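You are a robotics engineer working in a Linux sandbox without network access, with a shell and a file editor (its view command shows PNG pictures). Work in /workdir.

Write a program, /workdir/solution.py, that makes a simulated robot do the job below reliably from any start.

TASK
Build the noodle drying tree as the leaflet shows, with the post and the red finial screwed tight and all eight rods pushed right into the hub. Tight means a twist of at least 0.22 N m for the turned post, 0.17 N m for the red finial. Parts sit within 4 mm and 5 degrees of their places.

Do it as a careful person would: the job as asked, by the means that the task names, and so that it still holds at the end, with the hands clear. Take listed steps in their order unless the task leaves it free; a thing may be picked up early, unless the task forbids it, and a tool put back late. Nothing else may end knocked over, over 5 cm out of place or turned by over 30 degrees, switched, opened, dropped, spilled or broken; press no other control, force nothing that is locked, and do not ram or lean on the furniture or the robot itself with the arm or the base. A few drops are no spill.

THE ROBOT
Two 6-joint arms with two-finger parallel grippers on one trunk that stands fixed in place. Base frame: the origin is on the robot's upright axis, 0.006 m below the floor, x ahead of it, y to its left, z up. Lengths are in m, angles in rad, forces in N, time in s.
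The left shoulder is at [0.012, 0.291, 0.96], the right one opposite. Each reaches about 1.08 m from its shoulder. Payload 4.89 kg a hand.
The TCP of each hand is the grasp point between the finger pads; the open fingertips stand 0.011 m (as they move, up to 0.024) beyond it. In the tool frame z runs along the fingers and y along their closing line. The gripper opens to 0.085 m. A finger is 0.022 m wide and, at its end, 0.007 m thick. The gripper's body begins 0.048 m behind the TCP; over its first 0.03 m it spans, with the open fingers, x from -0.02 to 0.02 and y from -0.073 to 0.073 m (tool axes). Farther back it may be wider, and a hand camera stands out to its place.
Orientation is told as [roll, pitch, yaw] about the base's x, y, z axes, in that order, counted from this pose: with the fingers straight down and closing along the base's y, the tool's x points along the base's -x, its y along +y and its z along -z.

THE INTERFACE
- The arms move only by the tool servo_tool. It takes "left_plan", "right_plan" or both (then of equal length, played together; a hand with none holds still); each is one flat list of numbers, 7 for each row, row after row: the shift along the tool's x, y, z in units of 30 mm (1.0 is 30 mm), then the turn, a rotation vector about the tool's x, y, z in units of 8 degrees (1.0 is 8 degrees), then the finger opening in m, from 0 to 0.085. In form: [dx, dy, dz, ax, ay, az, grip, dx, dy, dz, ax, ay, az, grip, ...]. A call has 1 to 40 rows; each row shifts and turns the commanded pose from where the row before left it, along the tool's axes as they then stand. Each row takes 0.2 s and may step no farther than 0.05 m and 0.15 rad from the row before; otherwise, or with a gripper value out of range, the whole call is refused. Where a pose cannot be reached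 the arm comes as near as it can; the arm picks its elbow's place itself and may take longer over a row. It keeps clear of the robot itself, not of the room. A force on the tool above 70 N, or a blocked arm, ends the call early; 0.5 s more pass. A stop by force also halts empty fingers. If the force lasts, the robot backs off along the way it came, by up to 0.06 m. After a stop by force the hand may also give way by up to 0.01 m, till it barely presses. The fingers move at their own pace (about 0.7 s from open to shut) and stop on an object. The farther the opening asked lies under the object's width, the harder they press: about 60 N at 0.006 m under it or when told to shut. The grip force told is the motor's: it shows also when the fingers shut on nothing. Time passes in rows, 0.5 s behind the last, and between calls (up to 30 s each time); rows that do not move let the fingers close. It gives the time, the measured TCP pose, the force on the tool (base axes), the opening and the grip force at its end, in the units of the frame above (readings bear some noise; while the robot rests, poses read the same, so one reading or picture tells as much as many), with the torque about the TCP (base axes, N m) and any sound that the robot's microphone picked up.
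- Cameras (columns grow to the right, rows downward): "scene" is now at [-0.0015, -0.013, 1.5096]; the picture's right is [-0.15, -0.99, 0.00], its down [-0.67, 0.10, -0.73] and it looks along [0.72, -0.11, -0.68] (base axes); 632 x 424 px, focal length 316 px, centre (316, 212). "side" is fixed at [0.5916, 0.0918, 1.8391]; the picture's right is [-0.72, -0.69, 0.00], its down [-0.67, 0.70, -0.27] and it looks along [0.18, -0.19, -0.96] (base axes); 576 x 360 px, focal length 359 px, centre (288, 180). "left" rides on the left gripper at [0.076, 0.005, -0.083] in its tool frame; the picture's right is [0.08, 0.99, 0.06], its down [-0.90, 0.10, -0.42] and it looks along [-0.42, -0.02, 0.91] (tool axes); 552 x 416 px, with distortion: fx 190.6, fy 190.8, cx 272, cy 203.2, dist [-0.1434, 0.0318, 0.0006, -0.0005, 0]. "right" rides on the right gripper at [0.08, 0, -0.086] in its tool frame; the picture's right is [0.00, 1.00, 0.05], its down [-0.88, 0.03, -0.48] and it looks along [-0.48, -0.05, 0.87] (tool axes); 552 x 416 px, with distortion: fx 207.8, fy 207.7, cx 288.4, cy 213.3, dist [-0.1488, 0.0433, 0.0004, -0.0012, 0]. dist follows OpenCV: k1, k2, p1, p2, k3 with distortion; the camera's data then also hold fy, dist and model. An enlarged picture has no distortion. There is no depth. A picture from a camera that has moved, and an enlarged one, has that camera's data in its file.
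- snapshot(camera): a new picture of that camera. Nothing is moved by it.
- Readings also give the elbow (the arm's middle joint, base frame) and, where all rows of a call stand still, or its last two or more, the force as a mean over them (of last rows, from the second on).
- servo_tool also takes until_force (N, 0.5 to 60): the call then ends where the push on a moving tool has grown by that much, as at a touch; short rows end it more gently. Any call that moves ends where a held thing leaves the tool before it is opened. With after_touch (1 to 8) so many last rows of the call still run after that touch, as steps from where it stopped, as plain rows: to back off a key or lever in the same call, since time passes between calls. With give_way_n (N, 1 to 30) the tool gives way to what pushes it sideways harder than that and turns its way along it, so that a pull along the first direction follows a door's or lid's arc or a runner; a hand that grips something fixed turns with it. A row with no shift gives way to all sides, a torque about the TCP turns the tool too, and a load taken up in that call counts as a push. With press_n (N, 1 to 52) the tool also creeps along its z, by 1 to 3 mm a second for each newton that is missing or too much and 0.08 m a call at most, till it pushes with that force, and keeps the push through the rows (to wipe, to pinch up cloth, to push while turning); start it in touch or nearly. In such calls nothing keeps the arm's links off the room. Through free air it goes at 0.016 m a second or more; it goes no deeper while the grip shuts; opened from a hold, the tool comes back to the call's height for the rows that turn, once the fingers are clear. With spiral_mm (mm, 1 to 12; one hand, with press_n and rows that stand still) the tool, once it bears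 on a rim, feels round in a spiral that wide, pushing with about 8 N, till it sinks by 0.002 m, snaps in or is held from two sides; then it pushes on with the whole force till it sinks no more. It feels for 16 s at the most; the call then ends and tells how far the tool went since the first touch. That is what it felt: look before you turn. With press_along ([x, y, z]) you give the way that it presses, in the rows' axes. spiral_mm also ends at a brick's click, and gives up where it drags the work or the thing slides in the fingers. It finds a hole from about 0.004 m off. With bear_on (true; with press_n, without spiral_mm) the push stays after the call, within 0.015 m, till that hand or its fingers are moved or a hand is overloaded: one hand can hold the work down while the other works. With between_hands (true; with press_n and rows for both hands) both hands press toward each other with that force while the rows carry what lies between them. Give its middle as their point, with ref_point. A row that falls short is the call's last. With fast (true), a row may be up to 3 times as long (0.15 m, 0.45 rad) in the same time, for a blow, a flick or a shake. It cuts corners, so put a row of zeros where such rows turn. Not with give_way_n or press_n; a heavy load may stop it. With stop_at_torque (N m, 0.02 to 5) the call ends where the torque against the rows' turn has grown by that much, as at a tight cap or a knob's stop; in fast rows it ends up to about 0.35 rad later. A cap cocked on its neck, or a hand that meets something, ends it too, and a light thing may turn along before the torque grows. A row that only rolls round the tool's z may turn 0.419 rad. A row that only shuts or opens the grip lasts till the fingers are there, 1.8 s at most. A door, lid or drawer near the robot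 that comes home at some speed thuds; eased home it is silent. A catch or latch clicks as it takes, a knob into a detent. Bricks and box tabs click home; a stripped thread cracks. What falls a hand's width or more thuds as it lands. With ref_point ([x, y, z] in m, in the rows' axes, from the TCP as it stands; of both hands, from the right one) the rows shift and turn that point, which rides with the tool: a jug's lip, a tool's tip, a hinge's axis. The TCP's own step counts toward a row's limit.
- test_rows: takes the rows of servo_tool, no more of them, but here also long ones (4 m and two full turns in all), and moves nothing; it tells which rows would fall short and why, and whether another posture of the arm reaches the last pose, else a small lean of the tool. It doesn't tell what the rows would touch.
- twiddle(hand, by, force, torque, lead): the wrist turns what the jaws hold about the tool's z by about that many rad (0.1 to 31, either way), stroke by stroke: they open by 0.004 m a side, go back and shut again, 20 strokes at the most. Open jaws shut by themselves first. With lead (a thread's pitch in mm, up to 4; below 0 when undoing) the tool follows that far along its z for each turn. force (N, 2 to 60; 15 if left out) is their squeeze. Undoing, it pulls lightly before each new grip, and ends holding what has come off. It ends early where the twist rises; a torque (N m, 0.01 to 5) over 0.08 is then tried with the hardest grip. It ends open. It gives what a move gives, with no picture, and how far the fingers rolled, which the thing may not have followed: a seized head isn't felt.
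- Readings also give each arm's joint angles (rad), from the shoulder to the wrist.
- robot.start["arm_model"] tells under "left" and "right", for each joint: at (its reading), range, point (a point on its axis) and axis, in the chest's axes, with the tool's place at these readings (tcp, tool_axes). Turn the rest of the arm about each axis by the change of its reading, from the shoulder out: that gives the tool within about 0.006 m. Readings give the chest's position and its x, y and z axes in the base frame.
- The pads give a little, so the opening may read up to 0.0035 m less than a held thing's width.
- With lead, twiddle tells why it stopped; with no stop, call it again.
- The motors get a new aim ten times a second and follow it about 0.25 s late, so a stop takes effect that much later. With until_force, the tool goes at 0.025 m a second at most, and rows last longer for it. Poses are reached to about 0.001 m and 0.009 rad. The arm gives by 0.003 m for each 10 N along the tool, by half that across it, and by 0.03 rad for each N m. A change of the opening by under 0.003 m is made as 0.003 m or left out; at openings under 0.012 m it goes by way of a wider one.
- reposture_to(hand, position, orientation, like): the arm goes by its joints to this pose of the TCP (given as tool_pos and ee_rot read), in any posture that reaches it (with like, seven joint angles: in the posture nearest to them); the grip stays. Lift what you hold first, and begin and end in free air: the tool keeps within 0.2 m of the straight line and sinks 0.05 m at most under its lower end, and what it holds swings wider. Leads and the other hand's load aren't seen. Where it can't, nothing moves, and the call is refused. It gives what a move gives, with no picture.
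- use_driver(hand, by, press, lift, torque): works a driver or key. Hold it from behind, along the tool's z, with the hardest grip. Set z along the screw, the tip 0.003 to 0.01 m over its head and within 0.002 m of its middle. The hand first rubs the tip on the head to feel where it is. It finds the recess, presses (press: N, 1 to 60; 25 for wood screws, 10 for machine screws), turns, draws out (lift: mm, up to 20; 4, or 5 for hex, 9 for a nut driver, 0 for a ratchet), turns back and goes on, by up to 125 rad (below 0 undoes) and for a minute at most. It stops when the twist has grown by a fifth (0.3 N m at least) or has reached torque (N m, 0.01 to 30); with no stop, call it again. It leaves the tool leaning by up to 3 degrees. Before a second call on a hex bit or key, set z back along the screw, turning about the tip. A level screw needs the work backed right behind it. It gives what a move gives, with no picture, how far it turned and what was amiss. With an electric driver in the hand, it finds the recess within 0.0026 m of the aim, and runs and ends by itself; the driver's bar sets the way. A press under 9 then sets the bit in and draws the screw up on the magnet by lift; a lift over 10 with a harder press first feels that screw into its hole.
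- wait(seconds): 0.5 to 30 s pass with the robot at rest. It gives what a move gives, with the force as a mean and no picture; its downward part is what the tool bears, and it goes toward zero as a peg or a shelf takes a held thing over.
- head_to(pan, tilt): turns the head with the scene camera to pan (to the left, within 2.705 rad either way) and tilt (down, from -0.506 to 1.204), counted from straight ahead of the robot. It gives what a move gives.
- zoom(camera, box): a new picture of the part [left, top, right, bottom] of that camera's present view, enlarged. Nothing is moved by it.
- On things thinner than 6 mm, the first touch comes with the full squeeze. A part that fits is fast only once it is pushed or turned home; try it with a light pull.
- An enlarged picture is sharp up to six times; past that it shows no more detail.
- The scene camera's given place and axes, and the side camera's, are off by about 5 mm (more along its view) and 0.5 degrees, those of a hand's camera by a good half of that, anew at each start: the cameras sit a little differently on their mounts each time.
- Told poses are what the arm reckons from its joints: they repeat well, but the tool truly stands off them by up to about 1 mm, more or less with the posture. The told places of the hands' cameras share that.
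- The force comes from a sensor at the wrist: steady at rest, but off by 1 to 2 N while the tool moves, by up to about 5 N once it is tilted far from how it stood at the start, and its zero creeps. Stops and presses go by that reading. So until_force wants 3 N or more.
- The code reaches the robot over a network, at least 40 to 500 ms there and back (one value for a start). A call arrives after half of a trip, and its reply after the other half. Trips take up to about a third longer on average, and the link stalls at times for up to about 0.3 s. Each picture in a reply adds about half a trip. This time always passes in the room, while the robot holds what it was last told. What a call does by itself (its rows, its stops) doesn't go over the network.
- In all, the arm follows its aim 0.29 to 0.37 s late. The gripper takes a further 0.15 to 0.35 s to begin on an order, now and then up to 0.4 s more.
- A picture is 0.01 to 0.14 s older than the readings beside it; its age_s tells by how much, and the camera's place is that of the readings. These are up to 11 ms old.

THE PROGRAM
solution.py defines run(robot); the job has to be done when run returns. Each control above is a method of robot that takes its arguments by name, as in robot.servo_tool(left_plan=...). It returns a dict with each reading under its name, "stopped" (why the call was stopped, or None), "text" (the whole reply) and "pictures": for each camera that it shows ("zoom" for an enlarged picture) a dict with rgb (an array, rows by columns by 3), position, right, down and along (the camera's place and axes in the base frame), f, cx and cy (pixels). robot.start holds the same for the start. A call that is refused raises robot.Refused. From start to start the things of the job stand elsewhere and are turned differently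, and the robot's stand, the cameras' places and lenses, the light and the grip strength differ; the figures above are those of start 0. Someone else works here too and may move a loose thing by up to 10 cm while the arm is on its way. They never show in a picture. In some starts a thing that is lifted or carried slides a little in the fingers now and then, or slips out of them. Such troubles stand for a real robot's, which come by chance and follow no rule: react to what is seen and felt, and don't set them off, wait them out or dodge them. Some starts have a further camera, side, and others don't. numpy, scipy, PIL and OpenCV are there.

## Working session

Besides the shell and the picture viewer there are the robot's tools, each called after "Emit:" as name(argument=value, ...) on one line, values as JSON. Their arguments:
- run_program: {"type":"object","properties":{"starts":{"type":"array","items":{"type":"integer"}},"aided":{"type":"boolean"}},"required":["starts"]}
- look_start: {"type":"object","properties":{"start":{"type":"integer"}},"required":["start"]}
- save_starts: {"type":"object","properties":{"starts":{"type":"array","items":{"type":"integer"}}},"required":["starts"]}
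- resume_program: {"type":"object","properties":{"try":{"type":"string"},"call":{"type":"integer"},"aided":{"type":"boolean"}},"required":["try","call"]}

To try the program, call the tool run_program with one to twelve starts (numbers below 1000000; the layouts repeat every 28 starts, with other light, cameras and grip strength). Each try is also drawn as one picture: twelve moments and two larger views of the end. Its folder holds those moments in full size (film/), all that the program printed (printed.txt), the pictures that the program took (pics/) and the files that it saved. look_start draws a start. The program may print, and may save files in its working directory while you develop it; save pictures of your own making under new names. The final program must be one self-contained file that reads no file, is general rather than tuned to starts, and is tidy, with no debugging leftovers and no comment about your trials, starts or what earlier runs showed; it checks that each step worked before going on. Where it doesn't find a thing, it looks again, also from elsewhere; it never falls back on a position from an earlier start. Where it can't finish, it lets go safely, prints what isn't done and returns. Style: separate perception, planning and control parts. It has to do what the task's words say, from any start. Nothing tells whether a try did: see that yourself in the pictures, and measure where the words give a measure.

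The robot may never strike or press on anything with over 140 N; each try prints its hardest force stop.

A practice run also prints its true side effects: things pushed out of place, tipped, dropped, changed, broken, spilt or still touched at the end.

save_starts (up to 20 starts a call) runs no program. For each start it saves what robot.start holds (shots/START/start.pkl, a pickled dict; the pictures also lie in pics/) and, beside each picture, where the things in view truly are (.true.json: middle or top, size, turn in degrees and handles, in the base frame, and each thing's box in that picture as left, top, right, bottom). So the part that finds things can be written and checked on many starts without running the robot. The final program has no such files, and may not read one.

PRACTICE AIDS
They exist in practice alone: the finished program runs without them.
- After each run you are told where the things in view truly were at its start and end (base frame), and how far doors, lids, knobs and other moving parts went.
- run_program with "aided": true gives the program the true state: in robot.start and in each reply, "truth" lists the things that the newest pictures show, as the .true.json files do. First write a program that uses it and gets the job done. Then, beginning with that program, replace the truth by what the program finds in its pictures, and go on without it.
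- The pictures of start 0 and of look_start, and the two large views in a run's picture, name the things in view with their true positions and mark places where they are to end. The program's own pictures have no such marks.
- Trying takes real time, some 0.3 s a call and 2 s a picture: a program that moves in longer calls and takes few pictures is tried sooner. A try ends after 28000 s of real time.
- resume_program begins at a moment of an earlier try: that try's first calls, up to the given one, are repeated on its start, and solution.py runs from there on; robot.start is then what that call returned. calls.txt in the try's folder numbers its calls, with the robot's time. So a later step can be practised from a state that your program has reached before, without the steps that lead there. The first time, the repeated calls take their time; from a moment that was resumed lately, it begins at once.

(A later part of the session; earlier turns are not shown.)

Emit:
run_program(starts=[43,28,31,29,33,39,41,42], aided=true)

```text
start 43: the program ran to its end; ended at 1346 s after 611 calls; force stops 0; side effects: none; picture: runs/017_start43/film.png
truly, at the start (base frame, m): marble foot middle [0.802, 0.225, 0.751], turned -59.0 degrees; eight-sided hub middle [0.914, 0.032, 0.758], turned -160.0 degrees; drying rod middle [0.646, 0.562, 0.76], turned 97.0 degrees; drying rod middle [0.659, 0.498, 0.76], turned 97.0 degrees; drying rod middle [0.665, 0.453, 0.76], turned 97.0 degrees; drying rod middle [0.671, 0.408, 0.76], turned 97.0 degrees; drying rod middle [0.889, -0.089, 0.76], turned 82.0 degrees; drying rod middle [0.882, -0.134, 0.76], turned 82.0 degrees; drying rod middle [0.876, -0.179, 0.76], turned 82.0 degrees; drying rod middle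 [0.87, -0.224, 0.76], turned 82.0 degrees; turned post middle [0.968, 0.401, 0.755], turned 107.0 degrees; red finial middle [0.806, 0.028, 0.751], turned -44.0 degrees; rod rest middle [0.662, 0.477, 0.748], turned -83.0 degrees; post block middle [0.868, 0.42, 0.748], turned -75.0 degrees; plum tomatoes tin middle [0.849, 0.559, 0.789], turned -93.0 degrees
truly, at the end (base frame, m): marble foot middle [0.802, 0.226, 0.751], turned -59.0 degrees; eight-sided hub middle [0.802, 0.226, 0.949], turned 65.0 degrees; drying rod middle [0.899, 0.18, 0.937], turned 65.0 degrees; drying rod middle [0.838, 0.125, 0.937], turned 20.0 degrees; drying rod middle [0.903, 0.263, 0.937], turned 111.0 degrees; drying rod middle [0.849, 0.323, 0.937], turned 155.0 degrees; drying rod middle [0.702, 0.188, 0.937], turned -69.0 degrees; drying rod middle [0.757, 0.129, 0.938], turned -25.0 degrees; drying rod middle [0.705, 0.272, 0.937], turned -116.0 degrees; drying rod middle [0.768, 0.328, 0.938], turned -162.0 degrees; turned post middle [0.802, 0.226, 0.869], turned 9.0 degrees; red finial middle [0.802, 0.226, 0.987], turned -19.0 degrees
The noodle drying tree is built.
calls 611 cpu 40

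start 28: the program ran to its end; ended at 1116 s after 536 calls; force stops 0; side effects: none; picture: runs/017_start28/film.png
truly, at the start (base frame, m): marble foot middle [0.792, -0.066, 0.76], turned 105.0 degrees; eight-sided hub middle [0.978, -0.266, 0.767], turned -57.0 degrees; drying rod middle [0.921, 0.318, 0.769], turned 101.0 degrees; drying rod middle [0.929, 0.277, 0.769], turned 101.0 degrees; drying rod middle [0.937, 0.235, 0.769], turned 101.0 degrees; drying rod middle [0.944, 0.194, 0.769], turned 101.0 degrees; drying rod middle [0.779, -0.415, 0.769], turned 103.0 degrees; drying rod middle [0.788, -0.455, 0.769], turned 103.0 degrees; drying rod middle [0.795, -0.477, 0.769], turned 103.0 degrees; drying rod middle [0.807, -0.535, 0.769], turned 103.0 degrees; turned post middle [1.067, 0.089, 0.764], turned -145.0 degrees; red finial middle [0.792, -0.237, 0.76], turned -178.0 degrees; rod rest middle [0.793, -0.474, 0.758], turned -77.0 degrees; tonic water can middle [0.76, -0.741, 0.804], turned 115.0 degrees
truly, at the end (base frame, m): marble foot middle [0.792, -0.066, 0.76], turned 104.0 degrees; eight-sided hub middle [0.791, -0.066, 0.94], turned -89.0 degrees; drying rod middle [0.789, 0.032, 0.93], turned -178.0 degrees; drying rod middle [0.858, 0.006, 0.929], turned 138.0 degrees; drying rod middle [0.694, -0.066, 0.93], turned -90.0 degrees; drying rod middle [0.725, -0.137, 0.93], turned -42.0 degrees; drying rod middle [0.72, 0.001, 0.93], turned -133.0 degrees; drying rod middle [0.794, -0.163, 0.93], turned 2.0 degrees; drying rod middle [0.862, -0.133, 0.93], turned 47.0 degrees; drying rod middle [0.889, -0.064, 0.929], turned 91.0 degrees; turned post middle [0.792, -0.066, 0.867], turned -77.0 degrees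; red finial middle [0.792, -0.066, 0.975], turned 7.0 degrees
The noodle drying tree is built.
calls 536 cpu 32

start 31: the program ran to its end; ended at 997 s after 496 calls; force stops 0; side effects: none; picture: runs/017_start31/film.png
truly, at the start (base frame, m): marble foot middle [0.828, 0.031, 0.752], turned -110.0 degrees; eight-sided hub middle [0.882, -0.15, 0.759], turned -89.0 degrees; drying rod middle [0.768, 0.38, 0.761], turned 119.0 degrees; drying rod middle [0.789, 0.342, 0.761], turned 119.0 degrees; drying rod middle [0.81, 0.304, 0.761], turned 119.0 degrees; drying rod middle [0.831, 0.266, 0.761], turned -61.0 degrees; drying rod middle [0.712, -0.25, 0.761], turned 106.0 degrees; drying rod middle [0.724, -0.291, 0.761], turned 106.0 degrees; drying rod middle [0.736, -0.333, 0.761], turned 106.0 degrees; drying rod middle [0.748, -0.375, 0.761], turned 106.0 degrees; turned post middle [1.037, 0.277, 0.756], turned 123.0 degrees; red finial middle [0.795, -0.179, 0.752], turned 19.0 degrees; rod rest middle [0.73, -0.311, 0.749], turned -74.0 degrees; rod rest middle [0.799, 0.324, 0.749], turned -61.0 degrees
truly, at the end (base frame, m): marble foot middle [0.828, 0.031, 0.752], turned -111.0 degrees; eight-sided hub middle [0.828, 0.031, 0.941], turned -105.0 degrees; drying rod middle [0.74, -0.021, 0.93], turned -59.0 degrees; drying rod middle [0.776, 0.12, 0.93], turned -149.0 degrees; drying rod middle [0.856, 0.13, 0.93], turned 164.0 degrees; drying rod middle [0.918, 0.082, 0.93], turned -61.0 degrees; drying rod middle [0.802, -0.068, 0.93], turned -14.0 degrees; drying rod middle [0.729, 0.059, 0.93], turned -105.0 degrees; drying rod middle [0.88, -0.057, 0.931], turned 30.0 degrees; drying rod middle [0.928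, 0.006, 0.931], turned 76.0 degrees; turned post middle [0.828, 0.031, 0.865], turned 32.0 degrees; red finial middle [0.828, 0.031, 0.978], turned -89.0 degrees
The noodle drying tree is built.
calls 496 cpu 31

start 29: the program ran to its end; ended at 299 s after 135 calls; force stops 0; side effects: none; picture: runs/017_start29/film.png
truly, at the start (base frame, m): marble foot middle [0.706, 0.196, 0.755], turned 71.0 degrees; eight-sided hub middle [0.916, -0.033, 0.762], turned 154.0 degrees; drying rod middle [0.867, 0.487, 0.764], turned 121.0 degrees; drying rod middle [0.889, 0.45, 0.764], turned 121.0 degrees; drying rod middle [0.91, 0.415, 0.764], turned 121.0 degrees; drying rod middle [0.932, 0.378, 0.764], turned -59.0 degrees; drying rod middle [0.758, -0.226, 0.764], turned 78.0 degrees; drying rod middle [0.749, -0.268, 0.764], turned 78.0 degrees; drying rod middle [0.741, -0.308, 0.764], turned 78.0 degrees; drying rod middle [0.732, -0.35, 0.764], turned 78.0 degrees; turned post middle [0.97, 0.189, 0.758], turned 121.0 degrees; red finial middle [0.817, 0.015, 0.755], turned 125.0 degrees; post block middle [0.899, 0.255, 0.752], turned 94.0 degrees; rod rest middle [0.745, -0.288, 0.753], turned -102.0 degrees; rod rest middle [0.899, 0.433, 0.753], turned -59.0 degrees
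truly, at the end (base frame, m): marble foot middle [0.706, 0.196, 0.755], turned 71.0 degrees; eight-sided hub middle [0.916, -0.033, 0.762], turned 154.0 degrees; drying rod middle [0.867, 0.487, 0.764], turned 121.0 degrees; drying rod middle [0.889, 0.45, 0.764], turned 121.0 degrees; drying rod middle [0.91, 0.415, 0.764], turned 121.0 degrees; drying rod middle [0.932, 0.378, 0.764], turned -59.0 degrees; drying rod middle [0.758, -0.226, 0.764], turned 78.0 degrees; drying rod middle [0.749, -0.268, 0.764], turned 78.0 degrees; drying rod middle [0.741, -0.308, 0.764], turned 78.0 degrees; drying rod middle [0.732, -0.35, 0.764], turned 78.0 degrees; turned post middle [1.084, 0.537, 0.758], turned -129.0 degrees; red finial middle [0.817, 0.015, 0.755], turned 125.0 degrees
Stopped because the right hand did not get hold of the post. Not done: screwing the post into the foot, putting the hub on the post, screwing the finial on, pushing rod 1 in, pushing rod 2 in, pushing rod 3 in, pushing rod 4 in, pushing rod 5 in, pushing rod 6 in, pushing rod 7 in, pushing rod 8 in, checking the rods.
[59] TROUBLE the right hand did not get hold of the post
[69] TROUBLE the right hand did not get hold of the post
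[79] TROUBLE the right hand did not get hold of the post
[89] TROUBLE the right hand did not get hold of the post
[99] TROUBLE the right hand did not get hold of the post
[109] TROUBLE the right hand did not get hold of the post
calls 135 cpu 19

start 33: the program ran to its end; ended at 3100 s after 1692 calls; force stops 0; side effects: none; picture: runs/017_start33/film.png
truly, at the start (base frame, m): marble foot middle [0.803, 0.069, 0.756], turned 174.0 degrees; eight-sided hub middle [0.956, -0.112, 0.762], turned 140.0 degrees; drying rod middle [0.985, 0.424, 0.764], turned 60.0 degrees; drying rod middle [0.964, 0.388, 0.764], turned 60.0 degrees; drying rod middle [0.945, 0.355, 0.764], turned 60.0 degrees; drying rod middle [0.924, 0.317, 0.764], turned 60.0 degrees; drying rod middle [0.938, -0.251, 0.764], turned -78.0 degrees; drying rod middle [0.946, -0.291, 0.764], turned 102.0 degrees; drying rod middle [0.954, -0.329, 0.764], turned 102.0 degrees; drying rod middle [0.963, -0.371, 0.764], turned 102.0 degrees; turned post middle [1.027, 0.101, 0.759], turned 46.0 degrees; red finial middle [0.837, -0.125, 0.756], turned -67.0 degrees; rod rest middle [0.95, -0.31, 0.754], turned -78.0 degrees; post block middle [0.947, 0.142, 0.779], turned -87.0 degrees
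truly, at the end (base frame, m): marble foot middle [0.806, 0.067, 0.756], turned 177.0 degrees; eight-sided hub middle [0.806, 0.067, 0.934], turned 171.0 degrees; drying rod middle [0.823, 0.162, 0.924], turned 170.0 degrees; drying rod middle [0.747, 0.145, 0.924], turned -142.0 degrees; drying rod middle [0.791, -0.029, 0.924], turned -10.0 degrees; drying rod middle [0.727, 0.011, 0.924], turned -55.0 degrees; drying rod middle [0.709, 0.082, 0.924], turned 80.0 degrees; drying rod middle [0.863, -0.012, 0.924], turned 36.0 degrees; drying rod middle [0.902, 0.053, 0.924], turned 81.0 degrees; drying rod middle [0.885, 0.123, 0.925], turned -55.0 degrees; turned post middle [0.806, 0.067, 0.862], turned 15.0 degrees; red finial middle [0.806, 0.067, 0.969], turned 117.0 degrees
The noodle drying tree is built.
[419] TROUBLE the post does not get tight
[978] TROUBLE the post does not get tight
[1544] TROUBLE the rod did not go in
[1650] TROUBLE the rod did not go in
[1665] TROUBLE the rod did not go in
calls 1692 cpu 40

start 39: the program ran to its end; ended at 1207 s after 638 calls; force stops 2, the hardest at 153 N; side effects: none; picture: runs/017_start39/film.png
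truly, at the start (base frame, m): marble foot middle [0.914, -0.233, 0.761], turned -115.0 degrees; eight-sided hub middle [0.945, -0.395, 0.769], turned -59.0 degrees; drying rod middle [0.922, 0.204, 0.77], turned 74.0 degrees; drying rod middle [0.91, 0.161, 0.77], turned 74.0 degrees; drying rod middle [0.898, 0.121, 0.77], turned 74.0 degrees; drying rod middle [0.885, 0.076, 0.77], turned 74.0 degrees; drying rod middle [0.77, -0.524, 0.77], turned 65.0 degrees; drying rod middle [0.752, -0.564, 0.77], turned 65.0 degrees; drying rod middle [0.733, -0.605, 0.77], turned 65.0 degrees; drying rod middle [0.715, -0.645, 0.77], turned -115.0 degrees; turned post middle [1.05, -0.083, 0.765], turned 80.0 degrees; red finial middle [0.736, -0.24, 0.761], turned -90.0 degrees; tonic water can middle [0.599, -0.432, 0.804], turned -39.0 degrees; rod rest middle [0.743, -0.583, 0.759], turned -115.0 degrees; rod rest middle [0.904, 0.141, 0.759], turned -106.0 degrees; post block middle [0.951, -0.037, 0.787], turned -61.0 degrees
truly, at the end (base frame, m): marble foot middle [0.917, -0.236, 0.761], turned -113.0 degrees; eight-sided hub middle [0.917, -0.236, 0.956], turned -45.0 degrees; drying rod middle [0.922, 0.204, 0.77], turned 74.0 degrees; drying rod middle [0.91, 0.161, 0.77], turned 74.0 degrees; drying rod middle [0.957, -0.636, 0.752], turned 5.0 degrees; drying rod middle [0.841, -0.159, 0.944], turned -134.0 degrees; drying rod middle [0.802, -0.233, 0.942], turned -93.0 degrees; drying rod middle [0.994, -0.311, 0.944], turned 47.0 degrees; drying rod middle [0.742, -0.446, 0.752], turned 44.0 degrees; drying rod middle [0.953, -0.496, 0.752], turned 125.0 degrees; turned post middle [0.917, -0.236, 0.877], turned 19.0 degrees; red finial middle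 [0.917, -0.236, 0.993], turned -91.0 degrees; tonic water can middle [0.599, -0.432, 0.804], turned -39.0 degrees
solution.py:1026: RuntimeWarning: Mean of empty slice.
  seen.append(view.shows(apply(pose, rim), target).mean())
  ret = ret.dtype.type(ret / rcount)
Stopped because the tree is not where it was. Not done: pushing rod 6 in, pushing rod 7 in, pushing rod 8 in, checking the rods.
[207] TROUBLE the hub is not where it was
[514] TROUBLE the rod has moved
[531] TROUBLE the rod did not go in
[541] TROUBLE the rod did not go in
[552] TROUBLE the rod did not go in
[562] TROUBLE the rod did not go in
calls 638 cpu 39

start 41: the program ran to its end; ended at 8281 s after 4818 calls; force stops 0; side effects: none; picture: runs/017_start41/film.png
truly, at the start (base frame, m): marble foot middle [0.859, 0.288, 0.762], turned 114.0 degrees; eight-sided hub middle [0.947, 0.043, 0.77], turned -151.0 degrees; drying rod middle [0.753, 0.708, 0.772], turned 68.0 degrees; drying rod middle [0.736, 0.666, 0.772], turned 68.0 degrees; drying rod middle [0.718, 0.624, 0.772], turned 68.0 degrees; drying rod middle [0.702, 0.584, 0.772], turned 68.0 degrees; drying rod middle [0.728, 0.03, 0.772], turned 93.0 degrees; drying rod middle [0.73, -0.015, 0.772], turned 93.0 degrees; drying rod middle [0.732, -0.058, 0.772], turned 93.0 degrees; drying rod middle [0.735, -0.106, 0.772], turned -87.0 degrees; turned post middle [0.886, 0.434, 0.766], turned -152.0 degrees; red finial middle [0.819, 0.134, 0.762], turned -43.0 degrees; post block middle [0.816, 0.478, 0.759], turned -58.0 degrees; rod rest middle [0.727, 0.646, 0.76], turned -112.0 degrees; table salt box middle [0.654, 0.171, 0.807], turned 41.0 degrees; rod rest middle [0.731, -0.037, 0.76], turned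 -87.0 degrees
truly, at the end (base frame, m): marble foot middle [0.858, 0.287, 0.762], turned 113.0 degrees; eight-sided hub middle [0.947, 0.043, 0.77], turned -151.0 degrees; drying rod middle [0.753, 0.708, 0.772], turned 68.0 degrees; drying rod middle [0.736, 0.666, 0.772], turned 68.0 degrees; drying rod middle [0.718, 0.624, 0.772], turned 68.0 degrees; drying rod middle [0.702, 0.584, 0.772], turned 68.0 degrees; drying rod middle [0.728, 0.03, 0.772], turned 93.0 degrees; drying rod middle [0.73, -0.015, 0.772], turned 93.0 degrees; drying rod middle [0.732, -0.058, 0.772], turned 93.0 degrees; drying rod middle [0.735, -0.106, 0.772], turned -87.0 degrees; turned post middle [0.858, 0.287, 0.881], turned -113.0 degrees; red finial middle [0.819, 0.134, 0.762], turned -43.0 degrees
Stopped because the post does not get tight. Not done: screwing the post into the foot, putting the hub on the post, screwing the finial on, pushing rod 1 in, pushing rod 2 in, pushing rod 3 in, pushing rod 4 in, pushing rod 5 in, pushing rod 6 in, pushing rod 7 in, pushing rod 8 in, checking the rods.
[558] TROUBLE the post does not get tight
[1151] TROUBLE the post does not get tight
[1780] TROUBLE the post does not get tight
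[2337] TROUBLE the post does not get tight
[2966] TROUBLE the post does not get tight
[3595] TROUBLE the post does not get tight
calls 4818 cpu 24

start 42: the program ran to its end; ended at 2183 s after 1340 calls; force stops 0; side effects: none; picture: runs/017_start42/film.png
truly, at the start (base frame, m): 
truly, at the end (base frame, m): marble foot middle [0.821, -0.041, 0.764], turned -109.0 degrees; eight-sided hub middle [0.821, -0.04, 0.948], turned -109.0 degrees; drying rod middle [0.911, 0.002, 0.937], turned 116.0 degrees; drying rod middle [0.73, -0.083, 0.937], turned -64.0 degrees; drying rod middle [0.776, 0.049, 0.937], turned -153.0 degrees; drying rod middle [0.853, 0.054, 0.937], turned 162.0 degrees; drying rod middle [0.787, -0.134, 0.937], turned -19.0 degrees; drying rod middle [0.726, -0.007, 0.937], turned -109.0 degrees; drying rod middle [0.865, -0.13, 0.937], turned 27.0 degrees; drying rod middle [0.915, -0.073, 0.937], turned 70.0 degrees; turned post middle [0.821, -0.041, 0.874], turned 82.0 degrees; red finial middle [0.821, -0.041, 0.984], turned 127.0 degrees
The noodle drying tree is built.
[623] TROUBLE the post does not get tight
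[1282] TROUBLE the rod did not go in
[1312] TROUBLE the rod did not go in
[1322] TROUBLE the rod did not go in
calls 1340 cpu 39
```

```bash
cd /workdir && ls && ls runs | tail -20 && wc -l src/*
```

```text
__pycache__
build.sh
dev
last.sh
mont.py
pics
runs
shots
solution.py
src
start0
tmp
truths.py
013_start45
013_start47
013_start7
014_start16
014_start28
014_start31
014_start43
015_start43
016_start16
016_start28
016_start31
016_start43
017_start28
017_start29
017_start31
017_start33
017_start39
017_start41
017_start42
017_start43
  134 src/00_head.py
  134 src/05_parts.py
  119 src/10_view.py
  132 src/12_fit.py
  154 src/14_search.py
   98 src/30_kin.py
  306 src/32_plan.py
  143 src/40_rig.py
  214 src/50_bench.py
  222 src/52_skills.py
  145 src/60_job.py
 1801 total
```

```bash
cd /workdir && cat src/60_job*
```

```text
class Job:
    """The leaflet's steps, in their order. A step that fails is tried again from what is then seen."""

    TRIES = 8

    def __init__(self, robot):
        self.rig = Rig(robot, parts=[])
        self.bench = Bench(self.rig)
        self.hands, self.planner = Hands(self.bench), self.bench.planner

    def steps(self):
        yield "finding the parts", self.bench.survey
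        yield "screwing the post into the foot", self.fit_post
        yield "putting the hub on the post", self.fit_hub
        yield "screwing the finial on", self.fit_finial
        for number in range(1, 9):
            yield f"pushing rod {number} in", partial(self.fit_rods, number)
        yield "checking the rods", self.check_rods

    def part(self, name):
        return self.bench.named(name)[0]

    def socket_for(self, name, base, level, own_level, depth):
        """A socket where a level of the part meets a level of its base; all in mm of the table of kinds."""
        shape, base = self.part(name).shape, self.part(base)
        return Socket(base, motion((base.shape.level(level) - shape.level(own_level)) * UP), depth * shape.size / 1000)

    def holes(self):
        hub, rod = self.part("hub"), self.part("rod").shape
        return [Socket(hub, frame((0.0185 * rod.size + rod.half) * out + hub.shape.level(13) * UP, out, UP),
                       hub.shape.radius - 0.0185 * rod.size) for out in heading(np.arange(8) * np.pi / 4)]

    def filled(self):
        """The rods in the hub, by the numbers of their holes."""
        return {round(bearing(place(part.pose)) / (np.pi / 4)) % 8: part
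                for part in self.bench.mounted() if part.shape.name == "rod"}

    def screw_on(self, part, socket):
        if part.carrier is not socket.base:
            self.hands.start_thread(part, socket)
        self.hands.screw_down(part, socket)

    def fit_post(self):
        self.screw_on(self.part("post"), self.socket_for("post", "foot", 30, 12, 12))

    def fit_hub(self):
        self.hands.plug_in(self.part("hub"), [self.socket_for("hub", "post", 166.8, 0, 55.2)])

    def fit_finial(self):
        self.screw_on(self.part("finial"), self.socket_for("finial", "hub", 44, 0, 11.2))

    def fit_rods(self, count):
        """Adds rods, each next to those before, till the hub has so many."""
        while len(self.filled()) < count:
            filled = self.filled()
            holes = [hole for k, hole in enumerate(self.holes())
                     if k not in filled and (not filled or (k + 1) % 8 in filled or (k - 1) % 8 in filled)]
            held = [rod for rod in self.bench.named("rod") if rod.carrier in HANDS]
            rod = held[0] if held else self.choose_rod(holes)
            self.hands.plug_in(rod, holes)

    def choose_rod(self, holes):
        """The rod that is easiest to bring to one of the holes; turns the hub first if that helps much."""
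        lying = [rod for rod in self.bench.named("rod") if rod.carrier is None]
        nearest = {min(lying, key=lambda rod: norm(place(rod.pose) - arm.base)) for arm in self.rig.arms.values()}
        costs = {rod: self.planner.pick(rod, holes).cost for rod in lying if rod in nearest}
        if min(costs.values()) > 8:
            costs = {rod: self.planner.pick(rod, holes).cost for rod in lying}
        rod = min(costs, key=costs.get)
        note("rod costs", np.array(list(costs.values())))  #DBG
        if costs[rod] > 6 and self.filled():
            self.bring_holes_round(rod, holes, costs[rod] - 3)
        return rod

    def bring_holes_round(self, rod, holes, worth):
        """Turns the hub, if that lowers the cost of fitting the rod to less than `worth`."""
        hub, costs = self.part("hub"), {}
        pose = hub.pose
        for angle in np.radians([45, -45, 90, -90, 135, -135]):
            hub.pose = swung(pose, angle, np.zeros(3))
            costs[angle] = self.planner.pick(rod, holes).cost
        hub.pose = pose
        angles = sorted((angle for angle in costs if costs[angle] < worth), key=costs.get)
        note("turn costs", np.array(list(costs.values())))  #DBG
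        if angles:
            handle, grip, angle = min(((handle, *self.planner.turning(handle, angles, place(self.bench.foot.pose)))
                                       for handle in self.filled().values()), key=lambda plan: plan[1].cost)
            note("turn", angle, grip.hand, grip.cost)  #DBG
            if grip.cost < HOPELESS:
                self.hands.turn_hub(handle, grip, angle)

    def check_rods(self):
        bench, hub = self.bench, self.part("hub")
        bench.go_home(*HANDS)
        views = [bench.look_at("scene", *bench.mounted()[1:])]
        spot = place(bench.where(hub))
        hand = HANDS[int(spot[1] < 0)]
        self.rig.asked[hand] = 0.085
        bench.go(hand, self.planner.lookout(hand, spot, spot, 0.0))
        views.append(bench.look_at(hand, *bench.mounted()[1:]))
        bench.go_home(hand)
        fit([(hub, view) for view in views], bench.tree_freedoms(0.002, 0.1) + [Freedom(view, 0.001, 0, view.pose) for view in views], 0.006)
        for number, rod in self.filled().items():
            bench.gap(rod, self.holes()[number].pose, views)

    def take_stock(self):
        """After a mishap: notes what the hands have lost, and finds what is missing."""
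        for part in self.bench.parts:
            if part.carrier in HANDS and self.rig.opening(part.carrier) < self.rig.asked[part.carrier] + 0.002:
                part.pose, part.carrier, part.lost = self.bench.where(part), None, True
        for part in self.bench.parts:
            if part.lost:
                self.bench.find_again(part)

    def persist(self, step):
        for tries_left in reversed(range(self.TRIES)):
            try:
                self.take_stock()
                return step()
            except Trouble as trouble:
                note("TROUBLE", trouble)  #DBG
                if not tries_left:
                    raise

    def withdraw(self):
        """Lays down what the hands still hold and takes them out of the way."""
        for part in self.bench.parts:
            if part.carrier in HANDS:
                self.hands.lay_down(part)
        self.bench.go_home(*HANDS)


def run(robot):
    job = Job(robot)
    steps = list(job.steps())
    for index, (title, step) in enumerate(steps):
        note("=====", title, job.rig.reply["clock"])  #DBG
        try:
            job.persist(step)
        except Trouble as trouble:
            print(f"Stopped because {trouble}. Not done: {', '.join(title for title, _ in steps[index:])}.")
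            break
    else:
        print("The noodle drying tree is built.")
    job.withdraw()
```

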